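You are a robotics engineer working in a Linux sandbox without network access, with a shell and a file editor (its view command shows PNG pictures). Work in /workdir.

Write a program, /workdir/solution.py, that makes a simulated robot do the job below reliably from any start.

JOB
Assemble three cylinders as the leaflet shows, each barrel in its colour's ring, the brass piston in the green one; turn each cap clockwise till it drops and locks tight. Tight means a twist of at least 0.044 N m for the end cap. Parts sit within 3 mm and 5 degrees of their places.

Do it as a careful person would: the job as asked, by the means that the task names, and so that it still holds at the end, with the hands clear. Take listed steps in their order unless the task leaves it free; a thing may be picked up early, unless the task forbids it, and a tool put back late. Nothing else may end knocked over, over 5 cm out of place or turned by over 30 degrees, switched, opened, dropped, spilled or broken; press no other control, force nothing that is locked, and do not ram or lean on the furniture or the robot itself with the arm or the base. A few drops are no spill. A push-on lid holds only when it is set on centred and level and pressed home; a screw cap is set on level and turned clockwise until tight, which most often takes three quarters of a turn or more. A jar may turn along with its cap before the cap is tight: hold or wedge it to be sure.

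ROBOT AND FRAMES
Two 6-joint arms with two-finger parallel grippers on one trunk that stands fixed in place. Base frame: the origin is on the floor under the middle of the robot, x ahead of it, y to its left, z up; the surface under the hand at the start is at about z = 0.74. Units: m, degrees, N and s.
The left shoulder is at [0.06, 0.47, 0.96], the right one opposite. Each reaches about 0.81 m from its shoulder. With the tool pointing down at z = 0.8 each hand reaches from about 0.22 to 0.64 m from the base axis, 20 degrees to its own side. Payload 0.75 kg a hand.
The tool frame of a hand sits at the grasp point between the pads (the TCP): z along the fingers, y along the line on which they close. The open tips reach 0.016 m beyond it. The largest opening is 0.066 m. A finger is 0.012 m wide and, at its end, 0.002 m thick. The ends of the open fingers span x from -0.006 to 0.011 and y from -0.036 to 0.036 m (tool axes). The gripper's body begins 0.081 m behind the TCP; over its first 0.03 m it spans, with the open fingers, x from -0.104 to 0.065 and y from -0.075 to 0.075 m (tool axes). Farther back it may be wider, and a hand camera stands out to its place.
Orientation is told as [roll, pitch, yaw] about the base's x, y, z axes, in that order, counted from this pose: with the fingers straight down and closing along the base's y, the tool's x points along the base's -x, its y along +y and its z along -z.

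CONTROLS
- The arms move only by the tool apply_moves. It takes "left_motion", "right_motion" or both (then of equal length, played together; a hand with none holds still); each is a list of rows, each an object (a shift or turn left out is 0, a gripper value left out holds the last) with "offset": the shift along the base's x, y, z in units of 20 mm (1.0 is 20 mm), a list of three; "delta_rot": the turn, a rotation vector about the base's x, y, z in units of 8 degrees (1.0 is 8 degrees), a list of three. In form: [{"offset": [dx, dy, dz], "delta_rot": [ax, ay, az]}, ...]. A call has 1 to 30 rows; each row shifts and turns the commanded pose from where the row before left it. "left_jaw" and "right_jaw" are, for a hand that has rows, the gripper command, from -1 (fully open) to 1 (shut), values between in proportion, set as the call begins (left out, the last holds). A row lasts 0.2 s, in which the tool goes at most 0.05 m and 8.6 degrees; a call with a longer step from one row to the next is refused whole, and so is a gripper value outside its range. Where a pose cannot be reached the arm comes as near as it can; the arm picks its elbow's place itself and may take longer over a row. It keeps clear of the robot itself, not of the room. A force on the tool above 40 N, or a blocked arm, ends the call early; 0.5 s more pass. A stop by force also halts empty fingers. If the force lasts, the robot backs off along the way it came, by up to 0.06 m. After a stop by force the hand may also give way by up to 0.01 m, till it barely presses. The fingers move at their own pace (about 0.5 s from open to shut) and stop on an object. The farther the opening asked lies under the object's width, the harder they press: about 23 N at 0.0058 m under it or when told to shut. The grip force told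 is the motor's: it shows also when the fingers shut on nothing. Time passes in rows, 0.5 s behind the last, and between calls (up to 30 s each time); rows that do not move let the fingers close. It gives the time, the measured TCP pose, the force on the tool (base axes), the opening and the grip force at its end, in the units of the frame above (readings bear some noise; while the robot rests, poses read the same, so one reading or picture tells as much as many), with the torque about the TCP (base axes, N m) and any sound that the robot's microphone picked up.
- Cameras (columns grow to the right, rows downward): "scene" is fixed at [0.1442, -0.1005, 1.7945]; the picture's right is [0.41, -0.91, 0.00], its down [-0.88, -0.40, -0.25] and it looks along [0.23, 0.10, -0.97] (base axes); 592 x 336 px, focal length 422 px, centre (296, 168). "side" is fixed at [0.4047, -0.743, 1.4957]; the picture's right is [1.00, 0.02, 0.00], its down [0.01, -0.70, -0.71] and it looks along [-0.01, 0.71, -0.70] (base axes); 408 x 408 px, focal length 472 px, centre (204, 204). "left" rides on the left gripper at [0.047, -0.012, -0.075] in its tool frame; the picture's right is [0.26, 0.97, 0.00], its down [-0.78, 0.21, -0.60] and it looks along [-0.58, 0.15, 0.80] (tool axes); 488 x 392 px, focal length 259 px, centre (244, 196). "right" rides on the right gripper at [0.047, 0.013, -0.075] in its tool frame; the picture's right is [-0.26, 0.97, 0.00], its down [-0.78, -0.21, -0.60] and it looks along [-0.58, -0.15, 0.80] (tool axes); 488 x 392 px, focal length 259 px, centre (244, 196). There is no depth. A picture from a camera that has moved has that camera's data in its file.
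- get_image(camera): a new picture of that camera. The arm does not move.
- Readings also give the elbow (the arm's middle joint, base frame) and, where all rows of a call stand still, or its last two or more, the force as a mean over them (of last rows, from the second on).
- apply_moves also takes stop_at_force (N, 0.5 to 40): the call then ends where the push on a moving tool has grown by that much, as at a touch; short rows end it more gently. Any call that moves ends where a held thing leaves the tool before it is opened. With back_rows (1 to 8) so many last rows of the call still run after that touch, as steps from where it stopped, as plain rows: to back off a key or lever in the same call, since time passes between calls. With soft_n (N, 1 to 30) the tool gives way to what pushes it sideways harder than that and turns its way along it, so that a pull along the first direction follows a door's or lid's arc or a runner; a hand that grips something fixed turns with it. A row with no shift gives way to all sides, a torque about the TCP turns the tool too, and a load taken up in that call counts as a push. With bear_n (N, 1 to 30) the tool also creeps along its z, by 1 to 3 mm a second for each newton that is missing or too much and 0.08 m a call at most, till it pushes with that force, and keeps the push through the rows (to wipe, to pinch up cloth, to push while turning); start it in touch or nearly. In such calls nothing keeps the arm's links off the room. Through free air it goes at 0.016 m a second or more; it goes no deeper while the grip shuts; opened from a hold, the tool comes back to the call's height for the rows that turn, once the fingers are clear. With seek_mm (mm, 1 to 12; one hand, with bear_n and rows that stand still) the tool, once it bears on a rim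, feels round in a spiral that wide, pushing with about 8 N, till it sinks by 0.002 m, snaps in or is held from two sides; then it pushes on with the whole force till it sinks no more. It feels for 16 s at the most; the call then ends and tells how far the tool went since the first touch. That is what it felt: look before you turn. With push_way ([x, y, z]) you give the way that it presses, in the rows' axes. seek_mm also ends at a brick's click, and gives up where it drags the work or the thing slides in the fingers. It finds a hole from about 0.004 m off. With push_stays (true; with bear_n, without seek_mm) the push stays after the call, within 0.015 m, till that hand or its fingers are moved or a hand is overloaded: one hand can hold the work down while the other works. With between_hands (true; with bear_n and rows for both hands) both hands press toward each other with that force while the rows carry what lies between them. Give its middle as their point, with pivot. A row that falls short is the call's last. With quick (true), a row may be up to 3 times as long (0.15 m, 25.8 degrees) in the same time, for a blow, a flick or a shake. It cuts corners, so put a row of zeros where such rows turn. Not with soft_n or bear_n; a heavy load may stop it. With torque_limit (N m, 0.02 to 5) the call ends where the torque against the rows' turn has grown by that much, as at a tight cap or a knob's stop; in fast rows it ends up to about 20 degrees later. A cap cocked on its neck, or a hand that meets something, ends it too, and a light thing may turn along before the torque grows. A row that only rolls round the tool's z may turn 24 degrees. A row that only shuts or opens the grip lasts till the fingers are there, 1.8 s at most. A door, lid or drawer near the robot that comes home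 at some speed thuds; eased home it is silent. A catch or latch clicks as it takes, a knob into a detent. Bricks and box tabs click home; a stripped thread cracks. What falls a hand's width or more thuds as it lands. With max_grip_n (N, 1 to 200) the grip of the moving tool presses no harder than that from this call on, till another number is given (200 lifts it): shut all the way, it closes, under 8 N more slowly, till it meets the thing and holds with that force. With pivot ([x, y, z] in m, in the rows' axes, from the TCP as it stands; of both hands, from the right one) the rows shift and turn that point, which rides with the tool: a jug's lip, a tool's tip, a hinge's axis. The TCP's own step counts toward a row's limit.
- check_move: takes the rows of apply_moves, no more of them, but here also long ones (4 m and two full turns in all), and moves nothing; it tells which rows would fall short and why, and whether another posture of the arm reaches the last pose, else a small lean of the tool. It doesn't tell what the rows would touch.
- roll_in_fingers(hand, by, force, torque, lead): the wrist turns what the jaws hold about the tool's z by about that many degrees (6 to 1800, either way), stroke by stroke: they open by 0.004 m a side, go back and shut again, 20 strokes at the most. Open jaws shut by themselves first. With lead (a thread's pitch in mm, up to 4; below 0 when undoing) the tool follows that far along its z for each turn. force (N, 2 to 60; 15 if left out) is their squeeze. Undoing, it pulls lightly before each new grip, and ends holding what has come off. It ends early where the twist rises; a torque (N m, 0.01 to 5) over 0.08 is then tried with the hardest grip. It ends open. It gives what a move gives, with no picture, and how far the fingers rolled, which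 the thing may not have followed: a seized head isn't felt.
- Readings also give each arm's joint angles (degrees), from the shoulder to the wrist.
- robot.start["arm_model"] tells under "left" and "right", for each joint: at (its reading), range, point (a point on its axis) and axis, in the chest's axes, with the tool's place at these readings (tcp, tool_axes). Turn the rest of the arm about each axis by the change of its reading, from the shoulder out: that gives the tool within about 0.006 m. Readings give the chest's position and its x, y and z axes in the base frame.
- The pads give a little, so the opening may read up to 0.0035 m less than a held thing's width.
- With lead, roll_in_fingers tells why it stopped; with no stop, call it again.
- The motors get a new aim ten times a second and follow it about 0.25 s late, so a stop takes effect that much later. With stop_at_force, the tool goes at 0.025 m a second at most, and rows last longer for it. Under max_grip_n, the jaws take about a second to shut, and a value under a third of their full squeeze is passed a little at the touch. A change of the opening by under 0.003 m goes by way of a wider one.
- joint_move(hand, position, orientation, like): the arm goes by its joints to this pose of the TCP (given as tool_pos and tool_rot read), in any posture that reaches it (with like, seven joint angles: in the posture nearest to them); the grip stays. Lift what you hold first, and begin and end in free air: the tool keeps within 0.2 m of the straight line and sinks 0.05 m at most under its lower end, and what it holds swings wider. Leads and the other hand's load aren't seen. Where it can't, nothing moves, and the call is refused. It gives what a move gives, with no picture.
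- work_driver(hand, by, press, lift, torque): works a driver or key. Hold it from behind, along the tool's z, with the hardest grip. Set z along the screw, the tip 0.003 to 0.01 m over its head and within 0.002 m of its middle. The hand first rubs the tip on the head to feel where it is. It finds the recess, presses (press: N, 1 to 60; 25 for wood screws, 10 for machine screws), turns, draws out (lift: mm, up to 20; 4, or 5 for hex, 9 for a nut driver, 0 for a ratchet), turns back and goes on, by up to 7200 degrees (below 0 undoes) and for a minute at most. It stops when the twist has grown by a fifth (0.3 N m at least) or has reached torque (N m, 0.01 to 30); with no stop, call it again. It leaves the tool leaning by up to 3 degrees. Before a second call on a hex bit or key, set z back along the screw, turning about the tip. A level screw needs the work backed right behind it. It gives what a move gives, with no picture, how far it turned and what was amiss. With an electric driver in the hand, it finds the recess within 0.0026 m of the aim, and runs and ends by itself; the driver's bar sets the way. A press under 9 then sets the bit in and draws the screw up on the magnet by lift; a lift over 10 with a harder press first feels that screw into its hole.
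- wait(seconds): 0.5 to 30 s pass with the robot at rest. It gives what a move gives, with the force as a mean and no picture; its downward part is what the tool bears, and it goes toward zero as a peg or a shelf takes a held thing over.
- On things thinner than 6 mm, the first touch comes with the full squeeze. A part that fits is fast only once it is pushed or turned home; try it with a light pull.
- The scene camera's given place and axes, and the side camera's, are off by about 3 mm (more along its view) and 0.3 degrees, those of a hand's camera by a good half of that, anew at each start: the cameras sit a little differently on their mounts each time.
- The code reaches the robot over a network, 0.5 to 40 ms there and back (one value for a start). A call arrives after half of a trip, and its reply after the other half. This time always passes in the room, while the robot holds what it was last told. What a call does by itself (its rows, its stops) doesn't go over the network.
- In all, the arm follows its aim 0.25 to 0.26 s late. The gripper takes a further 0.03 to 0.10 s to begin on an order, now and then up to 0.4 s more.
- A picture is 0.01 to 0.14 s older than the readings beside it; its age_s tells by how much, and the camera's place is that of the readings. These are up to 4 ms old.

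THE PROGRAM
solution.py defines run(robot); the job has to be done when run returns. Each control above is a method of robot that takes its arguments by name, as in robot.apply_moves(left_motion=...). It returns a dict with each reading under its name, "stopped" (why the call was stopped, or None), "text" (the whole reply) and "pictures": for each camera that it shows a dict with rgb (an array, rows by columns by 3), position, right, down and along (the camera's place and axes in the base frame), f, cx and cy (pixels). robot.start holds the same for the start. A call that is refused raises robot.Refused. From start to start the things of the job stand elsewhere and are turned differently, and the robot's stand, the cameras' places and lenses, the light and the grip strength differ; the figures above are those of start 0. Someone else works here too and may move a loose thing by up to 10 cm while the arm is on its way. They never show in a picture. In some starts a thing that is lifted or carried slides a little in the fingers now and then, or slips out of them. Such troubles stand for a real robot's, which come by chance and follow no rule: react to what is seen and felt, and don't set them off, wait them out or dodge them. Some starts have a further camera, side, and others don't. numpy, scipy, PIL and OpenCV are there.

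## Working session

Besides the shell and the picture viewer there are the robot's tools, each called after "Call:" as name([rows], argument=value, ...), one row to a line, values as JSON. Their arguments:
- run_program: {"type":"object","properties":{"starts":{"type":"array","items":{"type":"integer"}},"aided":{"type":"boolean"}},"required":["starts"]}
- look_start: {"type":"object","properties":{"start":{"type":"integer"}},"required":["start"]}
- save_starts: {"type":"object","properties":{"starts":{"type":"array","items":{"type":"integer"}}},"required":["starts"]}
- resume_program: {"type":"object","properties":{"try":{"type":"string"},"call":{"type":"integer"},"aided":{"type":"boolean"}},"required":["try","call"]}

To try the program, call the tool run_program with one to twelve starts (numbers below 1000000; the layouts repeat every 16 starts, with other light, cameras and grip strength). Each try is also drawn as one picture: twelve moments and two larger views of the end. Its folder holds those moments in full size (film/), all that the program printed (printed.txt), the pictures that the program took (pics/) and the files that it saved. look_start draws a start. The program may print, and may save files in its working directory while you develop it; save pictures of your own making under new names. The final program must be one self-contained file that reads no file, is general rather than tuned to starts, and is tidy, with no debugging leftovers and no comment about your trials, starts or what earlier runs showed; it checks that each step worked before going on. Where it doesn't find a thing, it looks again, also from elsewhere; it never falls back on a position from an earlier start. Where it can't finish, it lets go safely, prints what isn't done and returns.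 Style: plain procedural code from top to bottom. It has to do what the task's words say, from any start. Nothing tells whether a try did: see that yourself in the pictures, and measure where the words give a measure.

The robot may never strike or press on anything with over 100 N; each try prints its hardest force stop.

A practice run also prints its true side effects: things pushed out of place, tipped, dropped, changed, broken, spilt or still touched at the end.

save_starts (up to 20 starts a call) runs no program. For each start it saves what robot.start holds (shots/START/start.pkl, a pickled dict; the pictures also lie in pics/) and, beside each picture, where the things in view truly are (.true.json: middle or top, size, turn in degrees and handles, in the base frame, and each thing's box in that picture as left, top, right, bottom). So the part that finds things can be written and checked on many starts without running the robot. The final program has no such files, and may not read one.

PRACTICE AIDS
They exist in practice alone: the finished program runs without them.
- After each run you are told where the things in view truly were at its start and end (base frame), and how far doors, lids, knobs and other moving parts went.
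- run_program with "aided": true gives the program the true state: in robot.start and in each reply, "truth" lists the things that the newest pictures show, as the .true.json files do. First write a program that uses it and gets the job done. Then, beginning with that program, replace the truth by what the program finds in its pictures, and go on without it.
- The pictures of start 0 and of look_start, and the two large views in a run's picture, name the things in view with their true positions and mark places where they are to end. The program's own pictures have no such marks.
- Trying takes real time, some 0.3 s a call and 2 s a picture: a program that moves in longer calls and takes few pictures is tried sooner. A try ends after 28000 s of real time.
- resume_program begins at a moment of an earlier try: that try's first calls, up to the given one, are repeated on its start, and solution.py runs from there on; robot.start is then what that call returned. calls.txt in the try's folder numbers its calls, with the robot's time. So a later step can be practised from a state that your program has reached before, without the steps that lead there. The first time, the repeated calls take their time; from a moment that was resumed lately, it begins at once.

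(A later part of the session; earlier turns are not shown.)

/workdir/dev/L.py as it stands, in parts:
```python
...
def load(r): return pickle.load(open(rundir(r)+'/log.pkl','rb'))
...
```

Call:
run_program(starts=[100,101,102,103,104,105,106,107,108,109,110,111])

```text
start 100: the program ran to its end; ended at 1048 s after 792 calls; force stops 0; side effects: none; picture: runs/042_start100/film.png
truly, at the start (base frame, m): wide-bore barrel middle [0.533, -0.058, 0.752], turned 108.0 degrees; large piston middle [0.415, 0.05, 0.751], turned 60.0 degrees; coil spring middle [0.514, -0.135, 0.748], turned -40.0 degrees; narrow-bore barrel middle [0.38, 0.294, 0.752], turned -123.0 degrees; small piston middle [0.336, -0.002, 0.751], turned 100.0 degrees; coil spring middle [0.594, -0.172, 0.75], turned 30.0 degrees; wide-bore barrel middle [0.387, 0.206, 0.752], turned -31.0 degrees; large piston middle [0.419, -0.099, 0.751], turned 39.0 degrees; coil spring middle [0.293, -0.125, 0.748], turned -6.0 degrees; end cap middle [0.388, -0.167, 0.764], turned -76.0 degrees; end cap middle [0.403, -0.223, 0.764], turned -41.0 degrees; end cap middle [0.417, -0.279, 0.764], turned -6.0 degrees; cap stand middle [0.403, -0.223, 0.752], turned -76.0 degrees; red tape gun middle [0.459, 0.519, 0.769], turned 10.0 degrees; small parts tray middle [0.528, -0.239, 0.744], turned -95.0 degrees
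truly, at the end (base frame, m): wide-bore barrel middle [0.471, 0.1, 0.766], turned -27.0 degrees; large piston middle [0.471, 0.1, 0.767], turned -129.0 degrees; coil spring middle [0.47, -0.062, 0.769], turned -166.0 degrees; narrow-bore barrel middle [0.471, 0.02, 0.766], turned -121.0 degrees; small piston middle [0.47, 0.02, 0.767], turned -12.0 degrees; coil spring middle [0.47, 0.019, 0.769], turned -38.0 degrees; wide-bore barrel middle [0.47, -0.06, 0.766], turned -41.0 degrees; large piston middle [0.47, -0.06, 0.767], turned -83.0 degrees; coil spring middle [0.472, 0.099, 0.769], turned -145.0 degrees; end cap middle [0.471, 0.1, 0.779], turned -30.0 degrees; end cap middle [0.47, -0.06, 0.779], turned -42.0 degrees; end cap middle [0.471, 0.02, 0.779], turned -1.0 degrees; black lead middle [0.378, -0.475, 0.743]; red tape gun middle [0.459, 0.519, 0.769], turned 10.0 degrees; black plug middle [0.505, -0.451, 0.746], turned -90.0 degrees; black plug middle [0.505, -0.499, 0.746], turned -90.0 degrees

start 101: the program ran to its end; ended at 960 s after 691 calls; force stops 0; side effects: none; picture: runs/042_start101/film.png
truly, at the start (base frame, m): wide-bore barrel middle [0.343, 0.224, 0.752], turned -179.0 degrees; large piston middle [0.312, 0.042, 0.751], turned -76.0 degrees; narrow-bore barrel middle [0.268, -0.063, 0.752], turned 143.0 degrees; small piston middle [0.349, -0.025, 0.751], turned 125.0 degrees; coil spring middle [0.247, -0.256, 0.748], turned 125.0 degrees; wide-bore barrel middle [0.288, 0.156, 0.752], turned 125.0 degrees; large piston middle [0.467, 0.199, 0.751], turned -134.0 degrees; coil spring middle [0.296, -0.28, 0.748], turned -106.0 degrees; end cap middle [0.377, -0.173, 0.764], turned -101.0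 degrees; end cap middle [0.366, -0.23, 0.764], turned -66.0 degrees; end cap middle [0.355, -0.287, 0.764], turned -31.0 degrees; cap stand middle [0.366, -0.23, 0.752], turned -101.0 degrees; small parts tray middle [0.47, -0.225, 0.744], turned -90.0 degrees; black plug middle [0.455, -0.451, 0.746], turned -90.0 degrees; black lead middle [0.328, -0.475, 0.743]; leaflet middle [0.703, 0.006, 0.873], turned -94.0 degrees
truly, at the end (base frame, m): wide-bore barrel middle [0.421, 0.1, 0.766], turned 93.0 degrees; large piston middle [0.419, -0.06, 0.767], turned 146.0 degrees; coil spring middle [0.421, 0.1, 0.769], turned 89.0 degrees; narrow-bore barrel middle [0.419, 0.02, 0.766], turned 118.0 degrees; small piston middle [0.419, 0.021, 0.767], turned -16.0 degrees; coil spring middle [0.419, 0.02, 0.769], turned -119.0 degrees; wide-bore barrel middle [0.42, -0.06, 0.766], turned 140.0 degrees; large piston middle [0.421, 0.1, 0.767], turned 57.0 degrees; coil spring middle [0.42, -0.06, 0.769], turned 71.0 degrees; end cap middle [0.419, 0.02, 0.779], turned -115.0 degrees; end cap middle [0.42, -0.06, 0.779], turned 155.0 degrees; end cap middle [0.421, 0.1, 0.779], turned 93.0 degrees; red tape gun middle [0.409, 0.519, 0.769], turned 10.0 degrees; black lead middle [0.328, -0.475, 0.743]; black plug middle [0.455, -0.451, 0.746], turned -90.0 degrees; black plug middle [0.455, -0.499, 0.746], turned -90.0 degrees
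truly, parts that move: brown carton right wall turns from 90 (shut) to 0 (open) degrees: 2 at the start, 2 to 2 on the way, 2 at the end; brown carton back wall turns from 90 (shut) to 0 (open) degrees: 178 at the start, 178 to 178 on the way, 178 at the end

start 102: the program ran to its end; ended at 934 s after 722 calls; force stops 0; side effects: none; picture: runs/042_start102/film.png
truly, at the start (base frame, m): wide-bore barrel middle [0.586, -0.059, 0.752], turned 178.0 degrees; large piston middle [0.525, -0.108, 0.751], turned 75.0 degrees; coil spring middle [0.41, 0.045, 0.748], turned 141.0 degrees; narrow-bore barrel middle [0.308, -0.073, 0.752], turned -87.0 degrees; small piston middle [0.387, -0.298, 0.751], turned 52.0 degrees; coil spring middle [0.418, -0.175, 0.748], turned 9.0 degrees; wide-bore barrel middle [0.351, 0.045, 0.752], turned -71.0 degrees; large piston middle [0.723, -0.351, 0.751], turned -25.0 degrees; coil spring middle [0.419, -0.212, 0.748], turned 40.0 degrees; end cap middle [0.324, -0.173, 0.764], turned -101.0 degrees; end cap middle [0.313, -0.23, 0.764], turned -66.0 degrees; end cap middle [0.302, -0.287, 0.764], turned -31.0 degrees; cap stand middle [0.313, -0.23, 0.752], turned -101.0 degrees; small parts tray middle [0.52, -0.325, 0.744], turned -90.0 degrees
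truly, at the end (base frame, m): wide-bore barrel middle [0.47, -0.001, 0.766], turned 167.0 degrees; large piston middle [0.47, 0.0, 0.767], turned 50.0 degrees; coil spring middle [0.469, -0.08, 0.769], turned 12.0 degrees; narrow-bore barrel middle [0.469, -0.08, 0.766], turned 32.0 degrees; small piston middle [0.469, -0.08, 0.767], turned -121.0 degrees; coil spring middle [0.468, -0.162, 0.769], turned -121.0 degrees; wide-bore barrel middle [0.469, -0.16, 0.766], turned 135.0 degrees; large piston middle [0.469, -0.16, 0.767], turned -119.0 degrees; coil spring middle [0.469, -0.001, 0.769], turned 139.0 degrees; end cap middle [0.469, -0.08, 0.779], turned 34.0 degrees; end cap middle [0.469, -0.16, 0.779], turned 132.0 degrees; end cap middle [0.47, -0.001, 0.779], turned 48.0 degrees; red tape gun middle [0.459, 0.419, 0.769], turned 10.0 degrees; black lead middle [0.378, -0.575, 0.743]; black plug middle [0.505, -0.551, 0.746], turned -90.0 degrees; small parts tray middle [0.52, -0.325, 0.744], turned -90.0 degrees
truly, parts that move: brown carton right wall turns from 90 (shut) to 0 (open) degrees: 2 at the start, 2 to 2 on the way, 2 at the end; brown carton back bottom flap turns from 90 (shut) to 0 (open) degrees: 0 at the start, 0 to 0 on the way, 0 at the end; brown carton right bottom flap turns from 90 (shut) to 0 (open) degrees: -0 at the start, -0 to -0 on the way, -0 at the end

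start 103: the program ran to its end; ended at 861 s after 626 calls; force stops 0; side effects: none; picture: runs/042_start103/film.png
truly, at the start (base frame, m): wide-bore barrel middle [0.445, 0.066, 0.752], turned 87.0 degrees; large piston middle [0.193, -0.32, 0.751], turned -65.0 degrees; coil spring middle [0.261, -0.139, 0.748], turned 90.0 degrees; narrow-bore barrel middle [0.305, -0.033, 0.752], turned 53.0 degrees; small piston middle [0.42, -0.236, 0.751], turned 70.0 degrees; coil spring middle [0.473, -0.068, 0.748], turned -165.0 degrees; wide-bore barrel middle [0.306, 0.093, 0.752], turned 38.0 degrees; large piston middle [0.26, -0.227, 0.751], turned -28.0 degrees; coil spring middle [0.558, -0.381, 0.748], turned 85.0 degrees; end cap middle [0.271, -0.33, 0.764], turned -93.0 degrees; end cap middle [0.268, -0.388, 0.764], turned -58.0 degrees; end cap middle [0.265, -0.446, 0.764], turned -23.0 degrees; small parts tray middle [0.42, -0.375, 0.744], turned -90.0 degrees; leaflet middle [0.649, -0.101, 0.873], turned -107.0 degrees; cap stand middle [0.268, -0.388, 0.752], turned -93.0 degrees; red tape gun middle [0.359, 0.369, 0.769], turned 10.0 degrees
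truly, at the end (base frame, m): wide-bore barrel middle [0.37, -0.051, 0.766], turned -57.0 degrees; large piston middle [0.369, -0.21, 0.767], turned -151.0 degrees; coil spring middle [0.369, -0.05, 0.769], turned 16.0 degrees; narrow-bore barrel middle [0.37, -0.13, 0.766], turned -79.0 degrees; small piston middle [0.37, -0.129, 0.767], turned -48.0 degrees; wide-bore barrel middle [0.369, -0.21, 0.766], turned -87.0 degrees; large piston middle [0.369, -0.05, 0.767], turned -118.0 degrees; coil spring middle [0.369, -0.208, 0.769], turned 0.0 degrees; end cap middle [0.37, -0.051, 0.779], turned -175.0 degrees; end cap middle [0.37, -0.13, 0.779], turned 158.0 degrees; end cap middle [0.369, -0.21, 0.779], turned -87.0 degrees; red tape gun middle [0.359, 0.369, 0.769], turned 10.0 degrees; small parts tray middle [0.42, -0.375, 0.744], turned -90.0 degrees; cap stand middle [0.268, -0.387, 0.752], turned -93.0 degrees; brown carton right wall middle [0.345, 0.6, 0.744], turned to 2.0 degrees (shut 90.0, open 0.0); black plug middle [0.405, -0.601, 0.746], turned -90.0 degrees
truly, parts that move: brown carton right wall turns from 90 (shut) to 0 (open) degrees: 2 at the start, 2 to 2 on the way, 2 at the end; brown carton right top flap turns from 90 (shut) to 0 (open) degrees: -0 at the start, -0 to -0 on the way, -0 at the end; brown carton back wall turns from 90 (shut) to 0 (open) degrees: 178 at the start, 178 to 178 on the way, 178 at the end; brown carton right bottom flap turns from 90 (shut) to 0 (open) degrees: -0 at the start, -0 to -0 on the way, -0 at the end; brown carton back top flap turns from 90 (shut) to 0 (open) degrees: 0 at the start, 0 to 0 on the way, 0 at the end

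start 104: the program ran to its end; ended at 899 s after 658 calls; force stops 0; side effects: none; picture: runs/042_start104/film.png
truly, at the start (base frame, m): wide-bore barrel middle [0.428, 0.194, 0.752], turned -62.0 degrees; large piston middle [0.569, -0.061, 0.751], turned -128.0 degrees; coil spring middle [0.371, -0.024, 0.748], turned -176.0 degrees; narrow-bore barrel middle [0.382, 0.034, 0.752], turned 59.0 degrees; small piston middle [0.589, -0.159, 0.751], turned 53.0 degrees; coil spring middle [0.501, -0.172, 0.748], turned -50.0 degrees; wide-bore barrel middle [0.409, -0.087, 0.752], turned 164.0 degrees; large piston middle [0.54, -0.162, 0.751], turned 165.0 degrees; coil spring middle [0.438, -0.326, 0.748], turned -55.0 degrees; end cap middle [0.311, -0.188, 0.764], turned -69.0 degrees; end cap middle [0.332, -0.242, 0.764], turned -34.0 degrees; end cap middle [0.352, -0.297, 0.764], turned 1.0 degrees; cap stand middle [0.332, -0.242, 0.752], turned -69.0 degrees; red tape gun middle [0.459, 0.469, 0.769], turned 10.0 degrees; leaflet middle [0.763, 0.008, 0.873], turned -81.0 degrees; small parts tray middle [0.52, -0.275, 0.744], turned -90.0 degrees
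truly, at the end (base frame, m): wide-bore barrel middle [0.47, 0.05, 0.766], turned -92.0 degrees; large piston middle [0.471, 0.05, 0.767], turned 96.0 degrees; narrow-bore barrel middle [0.47, -0.03, 0.766], turned -83.0 degrees; small piston middle [0.47, -0.03, 0.767], turned -83.0 degrees; coil spring middle [0.468, -0.109, 0.769], turned 178.0 degrees; wide-bore barrel middle [0.47, -0.11, 0.766], turned 1.0 degrees; large piston middle [0.47, -0.11, 0.767], turned 33.0 degrees; coil spring middle [0.47, -0.03, 0.769], turned -54.0 degrees; end cap middle [0.47, 0.05, 0.779], turned -95.0 degrees; end cap middle [0.47, -0.11, 0.779], turned 122.0 degrees; end cap middle [0.47, -0.03, 0.779], turned -80.0 degrees; red tape gun middle [0.459, 0.469, 0.769], turned 10.0 degrees; black lead middle [0.378, -0.525, 0.743]; black plug middle [0.505, -0.501, 0.746], turned -90.0 degrees; black plug middle [0.505, -0.549, 0.746], turned -90.0 degrees; cap stand middle [0.33, -0.242, 0.752], turned -69.0 degrees
truly, parts that move: brown carton back bottom flap turns from 90 (shut) to 0 (open) degrees: 0 at the start, 0 to 0 on the way, 0 at the end; brown carton back wall turns from 90 (shut) to 0 (open) degrees: 178 at the start, 178 to 178 on the way, 178 at the end; brown carton right bottom flap turns from 90 (shut) to 0 (open) degrees: -0 at the start, -0 to -0 on the way, -0 at the end

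start 105: the program ran to its end; ended at 943 s after 714 calls; force stops 0; side effects: none; picture: runs/042_start105/film.png
truly, at the start (base frame, m): wide-bore barrel middle [0.598, 0.338, 0.752], turned -121.0 degrees; large piston middle [0.293, -0.039, 0.751], turned -56.0 degrees; coil spring middle [0.392, -0.13, 0.748], turned 160.0 degrees; narrow-bore barrel middle [0.36, -0.017, 0.752], turned -39.0 degrees; small piston middle [0.566, -0.073, 0.751], turned -62.0 degrees; coil spring middle [0.54, -0.029, 0.748], turned -175.0 degrees; wide-bore barrel middle [0.381, 0.094, 0.752], turned -7.0 degrees; large piston middle [0.449, -0.17, 0.754], turned -148.0 degrees; coil spring middle [0.59, -0.147, 0.748], turned 107.0 degrees; end cap middle [0.364, -0.19, 0.764], turned -114.0 degrees; end cap middle [0.341, -0.243, 0.764], turned -79.0 degrees; end cap middle [0.318, -0.297, 0.764], turned -44.0 degrees; cap stand middle [0.341, -0.243, 0.752], turned -114.0 degrees; red tape gun middle [0.459, 0.469, 0.769], turned 10.0 degrees; small parts tray middle [0.52, -0.275, 0.744], turned -90.0 degrees
truly, at the end (base frame, m): wide-bore barrel middle [0.47, 0.05, 0.766], turned 79.0 degrees; large piston middle [0.471, 0.05, 0.767], turned -163.0 degrees; coil spring middle [0.471, 0.051, 0.769], turned 153.0 degrees; narrow-bore barrel middle [0.47, -0.03, 0.766], turned -157.0 degrees; small piston middle [0.47, -0.03, 0.767], turned -160.0 degrees; coil spring middle [0.469, -0.108, 0.769], turned 61.0 degrees; wide-bore barrel middle [0.47, -0.11, 0.766], turned -167.0 degrees; large piston middle [0.47, -0.109, 0.767], turned 74.0 degrees; coil spring middle [0.471, -0.03, 0.769], turned 14.0 degrees; end cap middle [0.47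, -0.11, 0.779], turned 79.0 degrees; end cap middle [0.47, 0.05, 0.779], turned -43.0 degrees; end cap middle [0.47, -0.03, 0.779], turned -34.0 degrees; red tape gun middle [0.459, 0.469, 0.769], turned 10.0 degrees; black lead middle [0.378, -0.525, 0.743]; black plug middle [0.505, -0.501, 0.746], turned -90.0 degrees; black plug middle [0.505, -0.549, 0.746], turned -90.0 degrees
truly, parts that move: brown carton right wall turns from 90 (shut) to 0 (open) degrees: 2 at the start, 2 to 2 on the way, 2 at the end; brown carton back bottom flap turns from 90 (shut) to 0 (open) degrees: 0 at the start, 0 to 0 on the way, 0 at the end; brown carton right bottom flap turns from 90 (shut) to 0 (open) degrees: -0 at the start, -0 to -0 on the way, -0 at the end; brown carton back wall turns from 90 (shut) to 0 (open) degrees: 178 at the start, 178 to 178 on the way, 178 at the end; brown carton back top flap turns from 90 (shut) to 0 (open) degrees: 0 at the start, 0 to 0 on the way, 0 at the end

start 106: the program ran to its end; ended at 922 s after 687 calls; force stops 0; side effects: none; picture: runs/042_start106/film.png
truly, at the start (base frame, m): wide-bore barrel middle [0.537, 0.061, 0.752], turned 130.0 degrees; large piston middle [0.415, -0.14, 0.751], turned 113.0 degrees; coil spring middle [0.589, -0.24, 0.748], turned 28.0 degrees; narrow-bore barrel middle [0.372, 0.158, 0.752], turned -29.0 degrees; small piston middle [0.327, -0.111, 0.751], turned -144.0 degrees; coil spring middle [0.691, -0.235, 0.748], turned 41.0 degrees; wide-bore barrel middle [0.316, -0.06, 0.752], turned -8.0 degrees; large piston middle [0.517, -0.162, 0.751], turned -164.0 degrees; coil spring middle [0.545, -0.082, 0.748], turned 59.0 degrees; end cap middle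 [0.364, -0.197, 0.764], turned -110.0 degrees; end cap middle [0.344, -0.251, 0.764], turned -75.0 degrees; end cap middle [0.324, -0.306, 0.764], turned -40.0 degrees; cap stand middle [0.344, -0.251, 0.752], turned -110.0 degrees
truly, at the end (base frame, m): wide-bore barrel middle [0.47, 0.05, 0.766], turned -12.0 degrees; large piston middle [0.47, -0.111, 0.767], turned -36.0 degrees; coil spring middle [0.47, -0.03, 0.769], turned -22.0 degrees; narrow-bore barrel middle [0.47, -0.03, 0.766], turned 108.0 degrees; small piston middle [0.471, -0.03, 0.767], turned 51.0 degrees; coil spring middle [0.469, -0.109, 0.769], turned -55.0 degrees; wide-bore barrel middle [0.469, -0.11, 0.766], turned -85.0 degrees; large piston middle [0.469, 0.05, 0.767], turned -44.0 degrees; coil spring middle [0.468, 0.05, 0.769], turned -49.0 degrees; end cap middle [0.47, 0.05, 0.779], turned -131.0 degrees; end cap middle [0.469, -0.11, 0.779], turned 155.0 degrees; end cap middle [0.47, -0.03, 0.779], turned -6.0 degrees; red tape gun middle [0.459, 0.469, 0.769], turned 10.0 degrees; black lead middle [0.378, -0.525, 0.743]; black plug middle [0.505, -0.501, 0.746], turned -90.0 degrees; black plug middle [0.505, -0.549, 0.746], turned -90.0 degrees
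truly, parts that move: brown carton right wall turns from 90 (shut) to 0 (open) degrees: 2 at the start, 2 to 2 on the way, 2 at the end; brown carton back bottom flap turns from 90 (shut) to 0 (open) degrees: 0 at the start, 0 to 0 on the way, 0 at the end; brown carton right bottom flap turns from 90 (shut) to 0 (open) degrees: -0 at the start, -0 to -0 on the way, -0 at the end

start 107: the program ran to its end; ended at 1009 s after 735 calls; force stops 0; side effects: none; picture: runs/042_start107/film.png
truly, at the start (base frame, m): wide-bore barrel middle [0.601, 0.026, 0.752], turned -43.0 degrees; large piston middle [0.364, 0.081, 0.751], turned -100.0 degrees; coil spring middle [0.479, -0.068, 0.748], turned -14.0 degrees; narrow-bore barrel middle [0.433, 0.115, 0.752], turned 66.0 degrees; small piston middle [0.68, -0.235, 0.751], turned 164.0 degrees; coil spring middle [0.584, 0.095, 0.748], turned -136.0 degrees; wide-bore barrel middle [0.598, 0.235, 0.752], turned -15.0 degrees; large piston middle [0.408, -0.043, 0.751], turned -13.0 degrees; coil spring middle [0.597, -0.042, 0.748], turned -123.0 degrees; end cap middle [0.426, -0.104, 0.764], turned -91.0 degrees; end cap middle [0.424, -0.162, 0.764], turned -56.0 degrees; end cap middle [0.423, -0.22, 0.764], turned -21.0 degrees; cap stand middle [0.424, -0.162, 0.752], turned -91.0 degrees; small parts tray middle [0.57, -0.175, 0.744], turned -90.0 degrees; leaflet middle [0.767, 0.117, 0.873], turned -87.0 degrees
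truly, at the end (base frame, m): wide-bore barrel middle [0.521, 0.15, 0.766], turned -97.0 degrees; large piston middle [0.519, -0.01, 0.767], turned -140.0 degrees; coil spring middle [0.52, 0.069, 0.769], turned -72.0 degrees; narrow-bore barrel middle [0.52, 0.069, 0.766], turned 41.0 degrees; small piston middle [0.52, 0.069, 0.767], turned 93.0 degrees; coil spring middle [0.522, 0.149, 0.769], turned 69.0 degrees; wide-bore barrel middle [0.52, -0.01, 0.766], turned -75.0 degrees; large piston middle [0.521, 0.149, 0.767], turned -122.0 degrees; coil spring middle [0.518, -0.01, 0.769], turned -157.0 degrees; end cap middle [0.521, 0.15, 0.779], turned 147.0 degrees; end cap middle [0.52, 0.069, 0.779], turned -77.0 degrees; end cap middle [0.52, -0.01, 0.779], turned 49.0 degrees; black lead middle [0.428, -0.425, 0.743]; blue lead middle [0.428, -0.575, 0.743]; black plug middle [0.555, -0.449, 0.746], turned -90.0 degrees; black plug middle [0.555, -0.401, 0.746], turned -90.0 degrees

start 108: the program ran to its end; ended at 952 s after 693 calls; force stops 0; side effects: none; picture: runs/042_start108/film.png
truly, at the start (base frame, m): wide-bore barrel middle [0.269, 0.268, 0.752], turned 118.0 degrees; large piston middle [0.25, -0.283, 0.751], turned -1.0 degrees; coil spring middle [0.326, -0.094, 0.748], turned -52.0 degrees; narrow-bore barrel middle [0.285, 0.102, 0.752], turned 163.0 degrees; small piston middle [0.544, -0.081, 0.751], turned -173.0 degrees; coil spring middle [0.235, -0.108, 0.748], turned 166.0 degrees; wide-bore barrel middle [0.512, -0.026, 0.752], turned 76.0 degrees; large piston middle [0.498, -0.14, 0.751], turned -143.0 degrees; coil spring middle [0.319, -0.138, 0.748], turned -176.0 degrees; end cap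 middle [0.334, -0.205, 0.764], turned -84.0 degrees; end cap middle [0.34, -0.262, 0.764], turned -49.0 degrees; end cap middle [0.346, -0.32, 0.764], turned -14.0 degrees; cap stand middle [0.34, -0.262, 0.752], turned -84.0 degrees; small parts tray middle [0.47, -0.275, 0.744], turned -90.0 degrees; red tape gun middle [0.409, 0.469, 0.769], turned 10.0 degrees; leaflet middle [0.722, -0.017, 0.873], turned -94.0 degrees
truly, at the end (base frame, m): wide-bore barrel middle [0.42, 0.05, 0.766], turned 54.0 degrees; large piston middle [0.42, 0.051, 0.767], turned 119.0 degrees; coil spring middle [0.419, -0.029, 0.769], turned 135.0 degrees; narrow-bore barrel middle [0.419, -0.03, 0.766], turned 169.0 degrees; small piston middle [0.42, -0.029, 0.767], turned 69.0 degrees; wide-bore barrel middle [0.419, -0.11, 0.766], turned -38.0 degrees; large piston middle [0.419, -0.109, 0.767], turned 93.0 degrees; coil spring middle [0.42, 0.053, 0.769], turned -98.0 degrees; end cap middle [0.419, -0.03, 0.779], turned 163.0 degrees; end cap middle [0.419, -0.11, 0.779], turned -160.0 degrees; end cap middle [0.42, 0.05, 0.779], turned 51.0 degrees; red tape gun middle [0.409, 0.469, 0.769], turned 10.0 degrees; black lead middle [0.328, -0.525, 0.743]; black plug middle [0.455, -0.501, 0.746], turned -90.0 degrees; black plug middle [0.455, -0.549, 0.746], turned -90.0 degrees; cap stand middle [0.339, -0.263, 0.752], turned -84.0 degrees
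truly, parts that move: brown carton back wall turns from 90 (shut) to 0 (open) degrees: 178 at the start, 178 to 178 on the way, 178 at the end; brown carton right wall turns from 90 (shut) to 0 (open) degrees: 2 at the start, 2 to 2 on the way, 2 at the end

start 109: the program ran to its end; ended at 958 s after 717 calls; force stops 0; side effects: none; picture: runs/042_start109/film.png
truly, at the start (base frame, m): wide-bore barrel middle [0.36, 0.049, 0.752], turned 174.0 degrees; large piston middle [0.419, -0.09, 0.751], turned -153.0 degrees; coil spring middle [0.334, -0.228, 0.748], turned 120.0 degrees; narrow-bore barrel middle [0.556, 0.323, 0.752], turned 10.0 degrees; small piston middle [0.573, -0.01, 0.751], turned 113.0 degrees; coil spring middle [0.698, -0.237, 0.748], turned 75.0 degrees; wide-bore barrel middle [0.332, -0.114, 0.752], turned -168.0 degrees; large piston middle [0.545, -0.055, 0.751], turned 132.0 degrees; coil spring middle [0.607, -0.07, 0.748], turned -156.0 degrees; end cap middle [0.4, -0.221, 0.764], turned -93.0 degrees; end cap middle [0.398, -0.279, 0.764], turned -58.0 degrees; end cap middle [0.395, -0.337, 0.764], turned -23.0 degrees; cap stand middle [0.398, -0.279, 0.752], turned -93.0 degrees; small parts tray middle [0.52, -0.275, 0.744], turned -90.0 degrees
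truly, at the end (base frame, m): wide-bore barrel middle [0.47, 0.05, 0.766], turned 141.0 degrees; large piston middle [0.469, -0.11, 0.767], turned 58.0 degrees; coil spring middle [0.469, 0.049, 0.769], turned 148.0 degrees; narrow-bore barrel middle [0.47, -0.03, 0.766], turned -66.0 degrees; small piston middle [0.47, -0.03, 0.767], turned -20.0 degrees; coil spring middle [0.47, -0.03, 0.769], turned -9.0 degrees; wide-bore barrel middle [0.47, -0.11, 0.766], turned 117.0 degrees; large piston middle [0.47, 0.051, 0.767], turned 8.0 degrees; coil spring middle [0.47, -0.108, 0.769], turned 90.0 degrees; end cap middle [0.47, -0.11, 0.779], turned 114.0 degrees; end cap middle [0.47, -0.03, 0.779], turned -71.0 degrees; end cap middle [0.47, 0.05, 0.779], turned -96.0 degrees; red tape gun middle [0.459, 0.469, 0.769], turned 10.0 degrees; black lead middle [0.378, -0.525, 0.743]; black plug middle [0.505, -0.501, 0.746], turned -90.0 degrees; cap stand middle [0.396, -0.28, 0.752], turned -92.0 degrees
truly, parts that move: brown carton right wall turns from 90 (shut) to 0 (open) degrees: 2 at the start, 2 to 2 on the way, 2 at the end; brown carton right bottom flap turns from 90 (shut) to 0 (open) degrees: -0 at the start, -0 to -0 on the way, -0 at the end; brown carton back bottom flap turns from 90 (shut) to 0 (open) degrees: 0 at the start, 0 to 0 on the way, 0 at the end

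start 110: the program ran to its end; ended at 913 s after 665 calls; force stops 0; side effects: none; picture: runs/042_start110/film.png
truly, at the start (base frame, m): wide-bore barrel middle [0.477, 0.202, 0.752], turned 64.0 degrees; large piston middle [0.28, 0.051, 0.751], turned 146.0 degrees; coil spring middle [0.303, -0.291, 0.748], turned 162.0 degrees; narrow-bore barrel middle [0.491, 0.126, 0.752], turned -34.0 degrees; small piston middle [0.604, -0.254, 0.751], turned -156.0 degrees; wide-bore barrel middle [0.345, 0.023, 0.752], turned 33.0 degrees; large piston middle [0.471, -0.067, 0.751], turned 82.0 degrees; coil spring middle [0.581, -0.315, 0.748], turned -4.0 degrees; end cap middle [0.362, -0.127, 0.764], turned -121.0 degrees; end cap middle [0.333, -0.177, 0.764], turned -86.0 degrees; end cap middle [0.303, -0.227, 0.764], turned -51.0 degrees; cap stand middle [0.333, -0.177, 0.752], turned -121.0 degrees; small parts tray middle [0.47, -0.225, 0.744], turned -90.0 degrees; leaflet middle [0.667, -0.011, 0.873], turned -94.0 degrees; red tape gun middle [0.409, 0.519, 0.769], turned 10.0 degrees
truly, at the end (base frame, m): wide-bore barrel middle [0.42, 0.1, 0.766], turned -100.0 degrees; large piston middle [0.42, 0.1, 0.767], turned 17.0 degrees; coil spring middle [0.419, 0.02, 0.769], turned 155.0 degrees; narrow-bore barrel middle [0.42, 0.02, 0.766], turned -179.0 degrees; small piston middle [0.421, 0.02, 0.767], turned 119.0 degrees; wide-bore barrel middle [0.419, -0.06, 0.766], turned -109.0 degrees; large piston middle [0.42, -0.061, 0.767], turned -38.0 degrees; coil spring middle [0.419, -0.06, 0.769], turned -108.0 degrees; end cap middle [0.42, 0.1, 0.779], turned 37.0 degrees; end cap middle [0.42, 0.02, 0.779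], turned -60.0 degrees; end cap middle [0.419, -0.06, 0.779], turned 129.0 degrees; red tape gun middle [0.409, 0.519, 0.769], turned 10.0 degrees; black lead middle [0.328, -0.475, 0.743]; black plug middle [0.455, -0.451, 0.746], turned -90.0 degrees; black plug middle [0.455, -0.499, 0.746], turned -90.0 degrees; blue plug middle [0.455, -0.601, 0.746], turned -90.0 degrees
truly, parts that move: brown carton right wall turns from 90 (shut) to 0 (open) degrees: 2 at the start, 2 to 2 on the way, 2 at the end

start 111: the program ran to its end; ended at 914 s after 676 calls; force stops 0; side effects: none; picture: runs/042_start111/film.png
truly, at the start (base frame, m): wide-bore barrel middle [0.571, 0.069, 0.752], turned -6.0 degrees; large piston middle [0.38, -0.105, 0.751], turned 11.0 degrees; coil spring middle [0.571, -0.153, 0.748], turned -126.0 degrees; narrow-bore barrel middle [0.41, -0.166, 0.752], turned -135.0 degrees; small piston middle [0.612, -0.396, 0.751], turned -16.0 degrees; coil spring middle [0.352, -0.037, 0.748], turned 47.0 degrees; wide-bore barrel middle [0.416, 0.126, 0.752], turned 161.0 degrees; large piston middle [0.394, 0.027, 0.751], turned -177.0 degrees; coil spring middle [0.286, -0.142, 0.748], turned 44.0 degrees; end cap middle [0.403, -0.28, 0.764], turned -88.0 degrees; end cap middle [0.405, -0.338, 0.764], turned -53.0 degrees; end cap middle [0.407, -0.396, 0.764], turned -18.0 degrees; cap stand middle [0.405, -0.338, 0.752], turned -88.0 degrees; small parts tray middle [0.52, -0.325, 0.744], turned -90.0 degrees; red tape gun middle [0.459, 0.419, 0.769], turned 10.0 degrees
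truly, at the end (base frame, m): wide-bore barrel middle [0.47, 0.0, 0.766], turned -114.0 degrees; large piston middle [0.469, 0.0, 0.767], turned -178.0 degrees; coil spring middle [0.47, -0.08, 0.769], turned 102.0 degrees; narrow-bore barrel middle [0.469, -0.08, 0.766], turned 18.0 degrees; small piston middle [0.47, -0.08, 0.767], turned -122.0 degrees; coil spring middle [0.47, -0.159, 0.769], turned -90.0 degrees; wide-bore barrel middle [0.47, -0.16, 0.766], turned 90.0 degrees; large piston middle [0.47, -0.159, 0.767], turned 27.0 degrees; coil spring middle [0.469, -0.002, 0.769], turned -178.0 degrees; end cap middle [0.47, -0.16, 0.779], turned 90.0 degrees; end cap middle [0.469, -0.08, 0.779], turned 18.0 degrees; end cap middle [0.47, 0.0, 0.779], turned 4.0 degrees; red tape gun middle [0.459, 0.419, 0.769], turned 10.0 degrees; cap stand middle [0.405, -0.338, 0.752], turned -88.0 degrees; black lead middle [0.378, -0.575, 0.743]; black plug middle [0.505, -0.551, 0.746], turned -90.0 degrees
truly, parts that move: brown carton back bottom flap turns from 90 (shut) to 0 (open) degrees: 0 at the start, 0 to 0 on the way, 0 at the end; brown carton right bottom flap turns from 90 (shut) to 0 (open) degrees: -0 at the start, -0 to -0 on the way, -0 at the end; brown carton right wall turns from 90 (shut) to 0 (open) degrees: 2 at the start, 2 to 2 on the way, 2 at the end; brown carton back wall turns from 90 (shut) to 0 (open) degrees: 178 at the start, 178 to 178 on the way, 178 at the end; brown carton back top flap turns from 90 (shut) to 0 (open) degrees: 0 at the start, 0 to 0 on the way, 0 at the end
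```

```bash
cd /workdir; for d in runs/042_*; do echo $d $(wc -c < $d/printed.txt); done; ls runs/042_start108 runs/042_start108/film; ls runs/042_start108/pics | wc -l; ls runs/042_start108/pics | tail -8; cat dev/t58.py; grep -n -E 'twist|LOCKED|  cap ' runs/041_start58/printed.txt | cut -c1-260
```

```text
runs/042_start100 0
runs/042_start101 0
runs/042_start102 0
runs/042_start103 0
runs/042_start104 0
runs/042_start105 0
runs/042_start106 0
runs/042_start107 0
runs/042_start108 0
runs/042_start109 0
runs/042_start110 0
runs/042_start111 0
runs/042_start108:
calls.txt
film
film.png
pics
printed.txt
solution.py

runs/042_start108/film:
00_0s.png
01_45s.png
02_75s.png
03_125s.png
04_178s.png
05_226s.png
06_324s.png
07_401s.png
08_554s.png
09_765s.png
10_852s.png
11_952s.png
224
690_right.json
690_right.png
702_right.json
702_right.png
723_right.json
723_right.png
739_right.json
739_right.png
from L import *
import re
out=[]
for d in sorted(sum([glob.glob('/workdir/runs/%s*'%a) for a in sys.argv[1:]],[])):
    r=d.split('/')[-1]; D=load(r); jig=[n for n in D['notes'] if n['tag']=='mat'][0]['jig'][:2,3]
    c=np.array([round((jig[0]-.02)/.05)*.05+.02,round((jig[1]-.02)/.05)*.05+.02])
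    for dy in (.08,-.08):
        ring=c+(0,dy); tr=[]
        for i,l in enumerate(D['log']):
            if isinstance(l[2],str): continue
            for t in l[2].get('truth',[]):
                if t['name']=='coil spring' and length(t['centre'][:2]-ring)<.006 and t['centre'][2]<.783: tr.append((i,np.array(t['centre'])))
        if not tr: continue
        k=[j for j,x in enumerate(tr) if x[1][2]<.771]
        if not k or k[0]==0: continue
        f=lambda x:tuple(int(v) for v in np.round((x[1][:2]-ring)*1000))
        out.append('%s>%s>%s'%(f(tr[k[0]-1]),f(tr[k[0]]),f(tr[-1])))
print(' '.join(o.replace(' ','') for o in out)); print(t)
```

View /workdir/runs/042_start108/film.png

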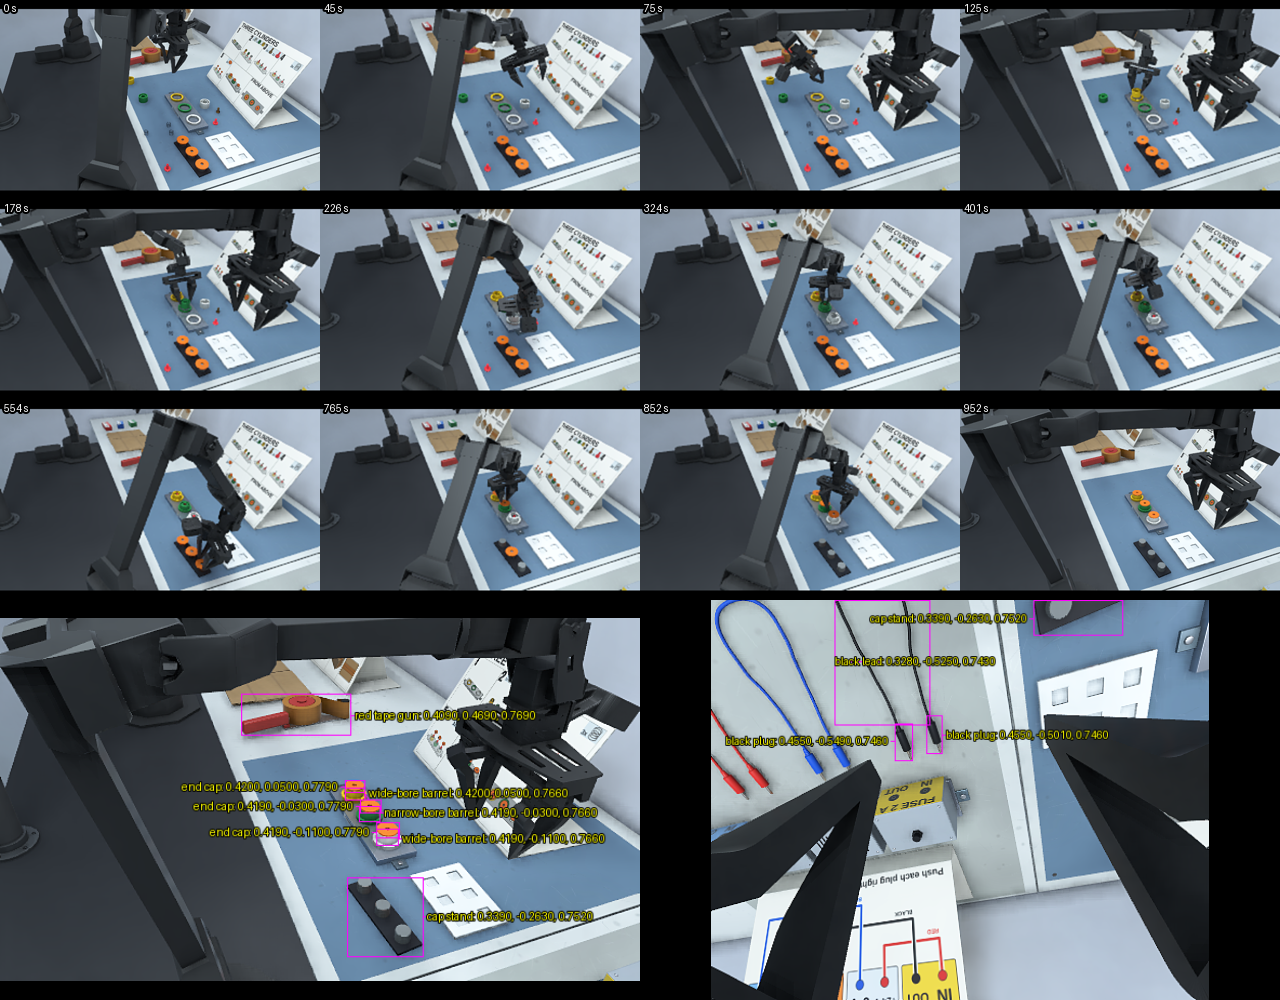

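```bash
cd /workdir && sed -n '1,3p;330,338p' runs/042_start108/calls.txt | cut -c1-260; cat runs/042_start108/pics/690_right.json | head -c 900; echo; cat dev/d.sh; cd dev; W=250 ./d.sh 041_start58 480 570 'jig|slides|held|axis|examine|plan|grip|closed'
```

```text
1 0.7 s joint_move
2 4.1 s apply_moves
3 4.8 s joint_move
330 452.2 s apply_moves
331 452.9 s apply_moves
332 453.6 s apply_moves
333 456.6 s apply_moves
334 458.3 s apply_moves
335 458.3 s get_image
336 462.4 s apply_moves
337 463.5 s apply_moves
338 463.6 s get_image
{"position": [0.3731, -0.1392, 0.8872], "right": [-0.4478, 0.8926, -0.0517], "down": [0.7217, 0.395, 0.5685], "along": [0.5278, 0.2174, -0.8211], "f": 258.8, "cx": 244.0, "cy": 196.0, "age_s": 0.049}
#!/bin/bash
# d.sh run from to [grep -v pattern]
awk -v a=$2 -v b=$3 '{n=substr($1,2,length($1)-2)+0; if(n>=a&&n<=b)print}' /workdir/runs/$1/dbg.txt | grep -Ev "${4:-    jig}" | sed -E 's/  */ /g; s/([0-9]\.[0-9])[0-9]([] ])/\1\2/g; s/\[ /[/g' | cut -c1-${W:-150}
[480] cap 0.9 [-1.1 1.1 -0.4 0.3 0.9 0. ] T<cap 470,50,779 y-5 t0> T<barrel 470,50,766 y-5 t0>
[480] LOCKED yellow T<cap 470,50,779 y-5 t0> T<barrel 470,50,766 y-5 t0>
[480] STEP cap green
[483] lug error -2.00
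[515] lower 11 [-0.1 -0.0 2.0] 1 T<cap 469,-30,782 y114 t2>
[520] cap 0.7 [-0.7 -0.4 0.7 -1.0 0.6 -0. ] T<cap 470,-30,779 y142 t0> T<barrel 470,-30,766 y-176 t0>
[520] stroke right [20. 90.] 1.08
[545] twist [-0.0 0.0 0.0 0.0 0.1 0.1 0.0 0.1 0.1] [0.4 -0.4 0.9] 20.7 T<cap 470,-30,779 y52 t0> T<barrel 470,-30,766 y139 t0>
[563] twist [0.1 0.1 0.1 0.0 0.2 0.1 0.1 0.0 0.1] [0.4 -0.5 1.2] 20.1 T<cap 470,-31,779 y-34 t0> T<barrel 470,-31,766 y53 t0>
[567] cap 0.7 [-0.3 0.3 -0.2 -0.1 -0.0 -0. ] T<cap 470,-31,779 y-34 t0> T<barrel 470,-31,766 y53 t0>
[567] LOCKED green T<cap 470,-31,779 y-34 t0> T<barrel 470,-31,766 y53 t0>
[567] STEP cap white
[569] lug error 7.00
```

```bash
cd /workdir && cat > dev/ins.py <<'EOF'
import sys,glob,json,cv2,numpy as np
rows=[]
for a in sys.argv[1:]:
    run,x,y=a.split(','); p=np.array([float(x),float(y),.777]); row=[]
    for f in sorted(glob.glob(f'/workdir/runs/{run}/pics/*.json')):
        if 'scene' in f or 'side' in f: continue
        c=json.load(open(f)); d=p-c['position']; z=d@c['along']
        u,v=c['cx']+c['f']*(d@c['right'])/z,c['cy']+c['f']*(d@c['down'])/z
        if .08<z<.15 and abs(u-244)<70 and abs(v-175)<70:
            im=cv2.imread(f[:-4]+'png'); t=cv2.resize(cv2.getRectSubPix(im,(130,130),(float(u),float(v))),(150,150))
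            cv2.putText(t,run[-3:]+' '+f.split('/')[-1][:3],(2,12),0,.45,(0,0,255),1); row.append(t)
    print(run,len(row))
    if len(row)>10: row=[row[i] for i in np.linspace(len(row)//3,len(row)-1,10).astype(int)]
    rows.append(np.hstack(row+[np.zeros((150,150,3),np.uint8)]*(10-len(row))))
cv2.imwrite('/workdir/dev/ins.png',np.vstack(rows))
EOF
python3 dev/ins.py 042_start103,.37,-.13 042_start104,.47,.05 042_start108,.42,-.11 042_start110,.42,.10 042_start108,.42,.05
```

```text
042_start103 13
042_start104 15
042_start108 19
042_start110 16
042_start108 21
```

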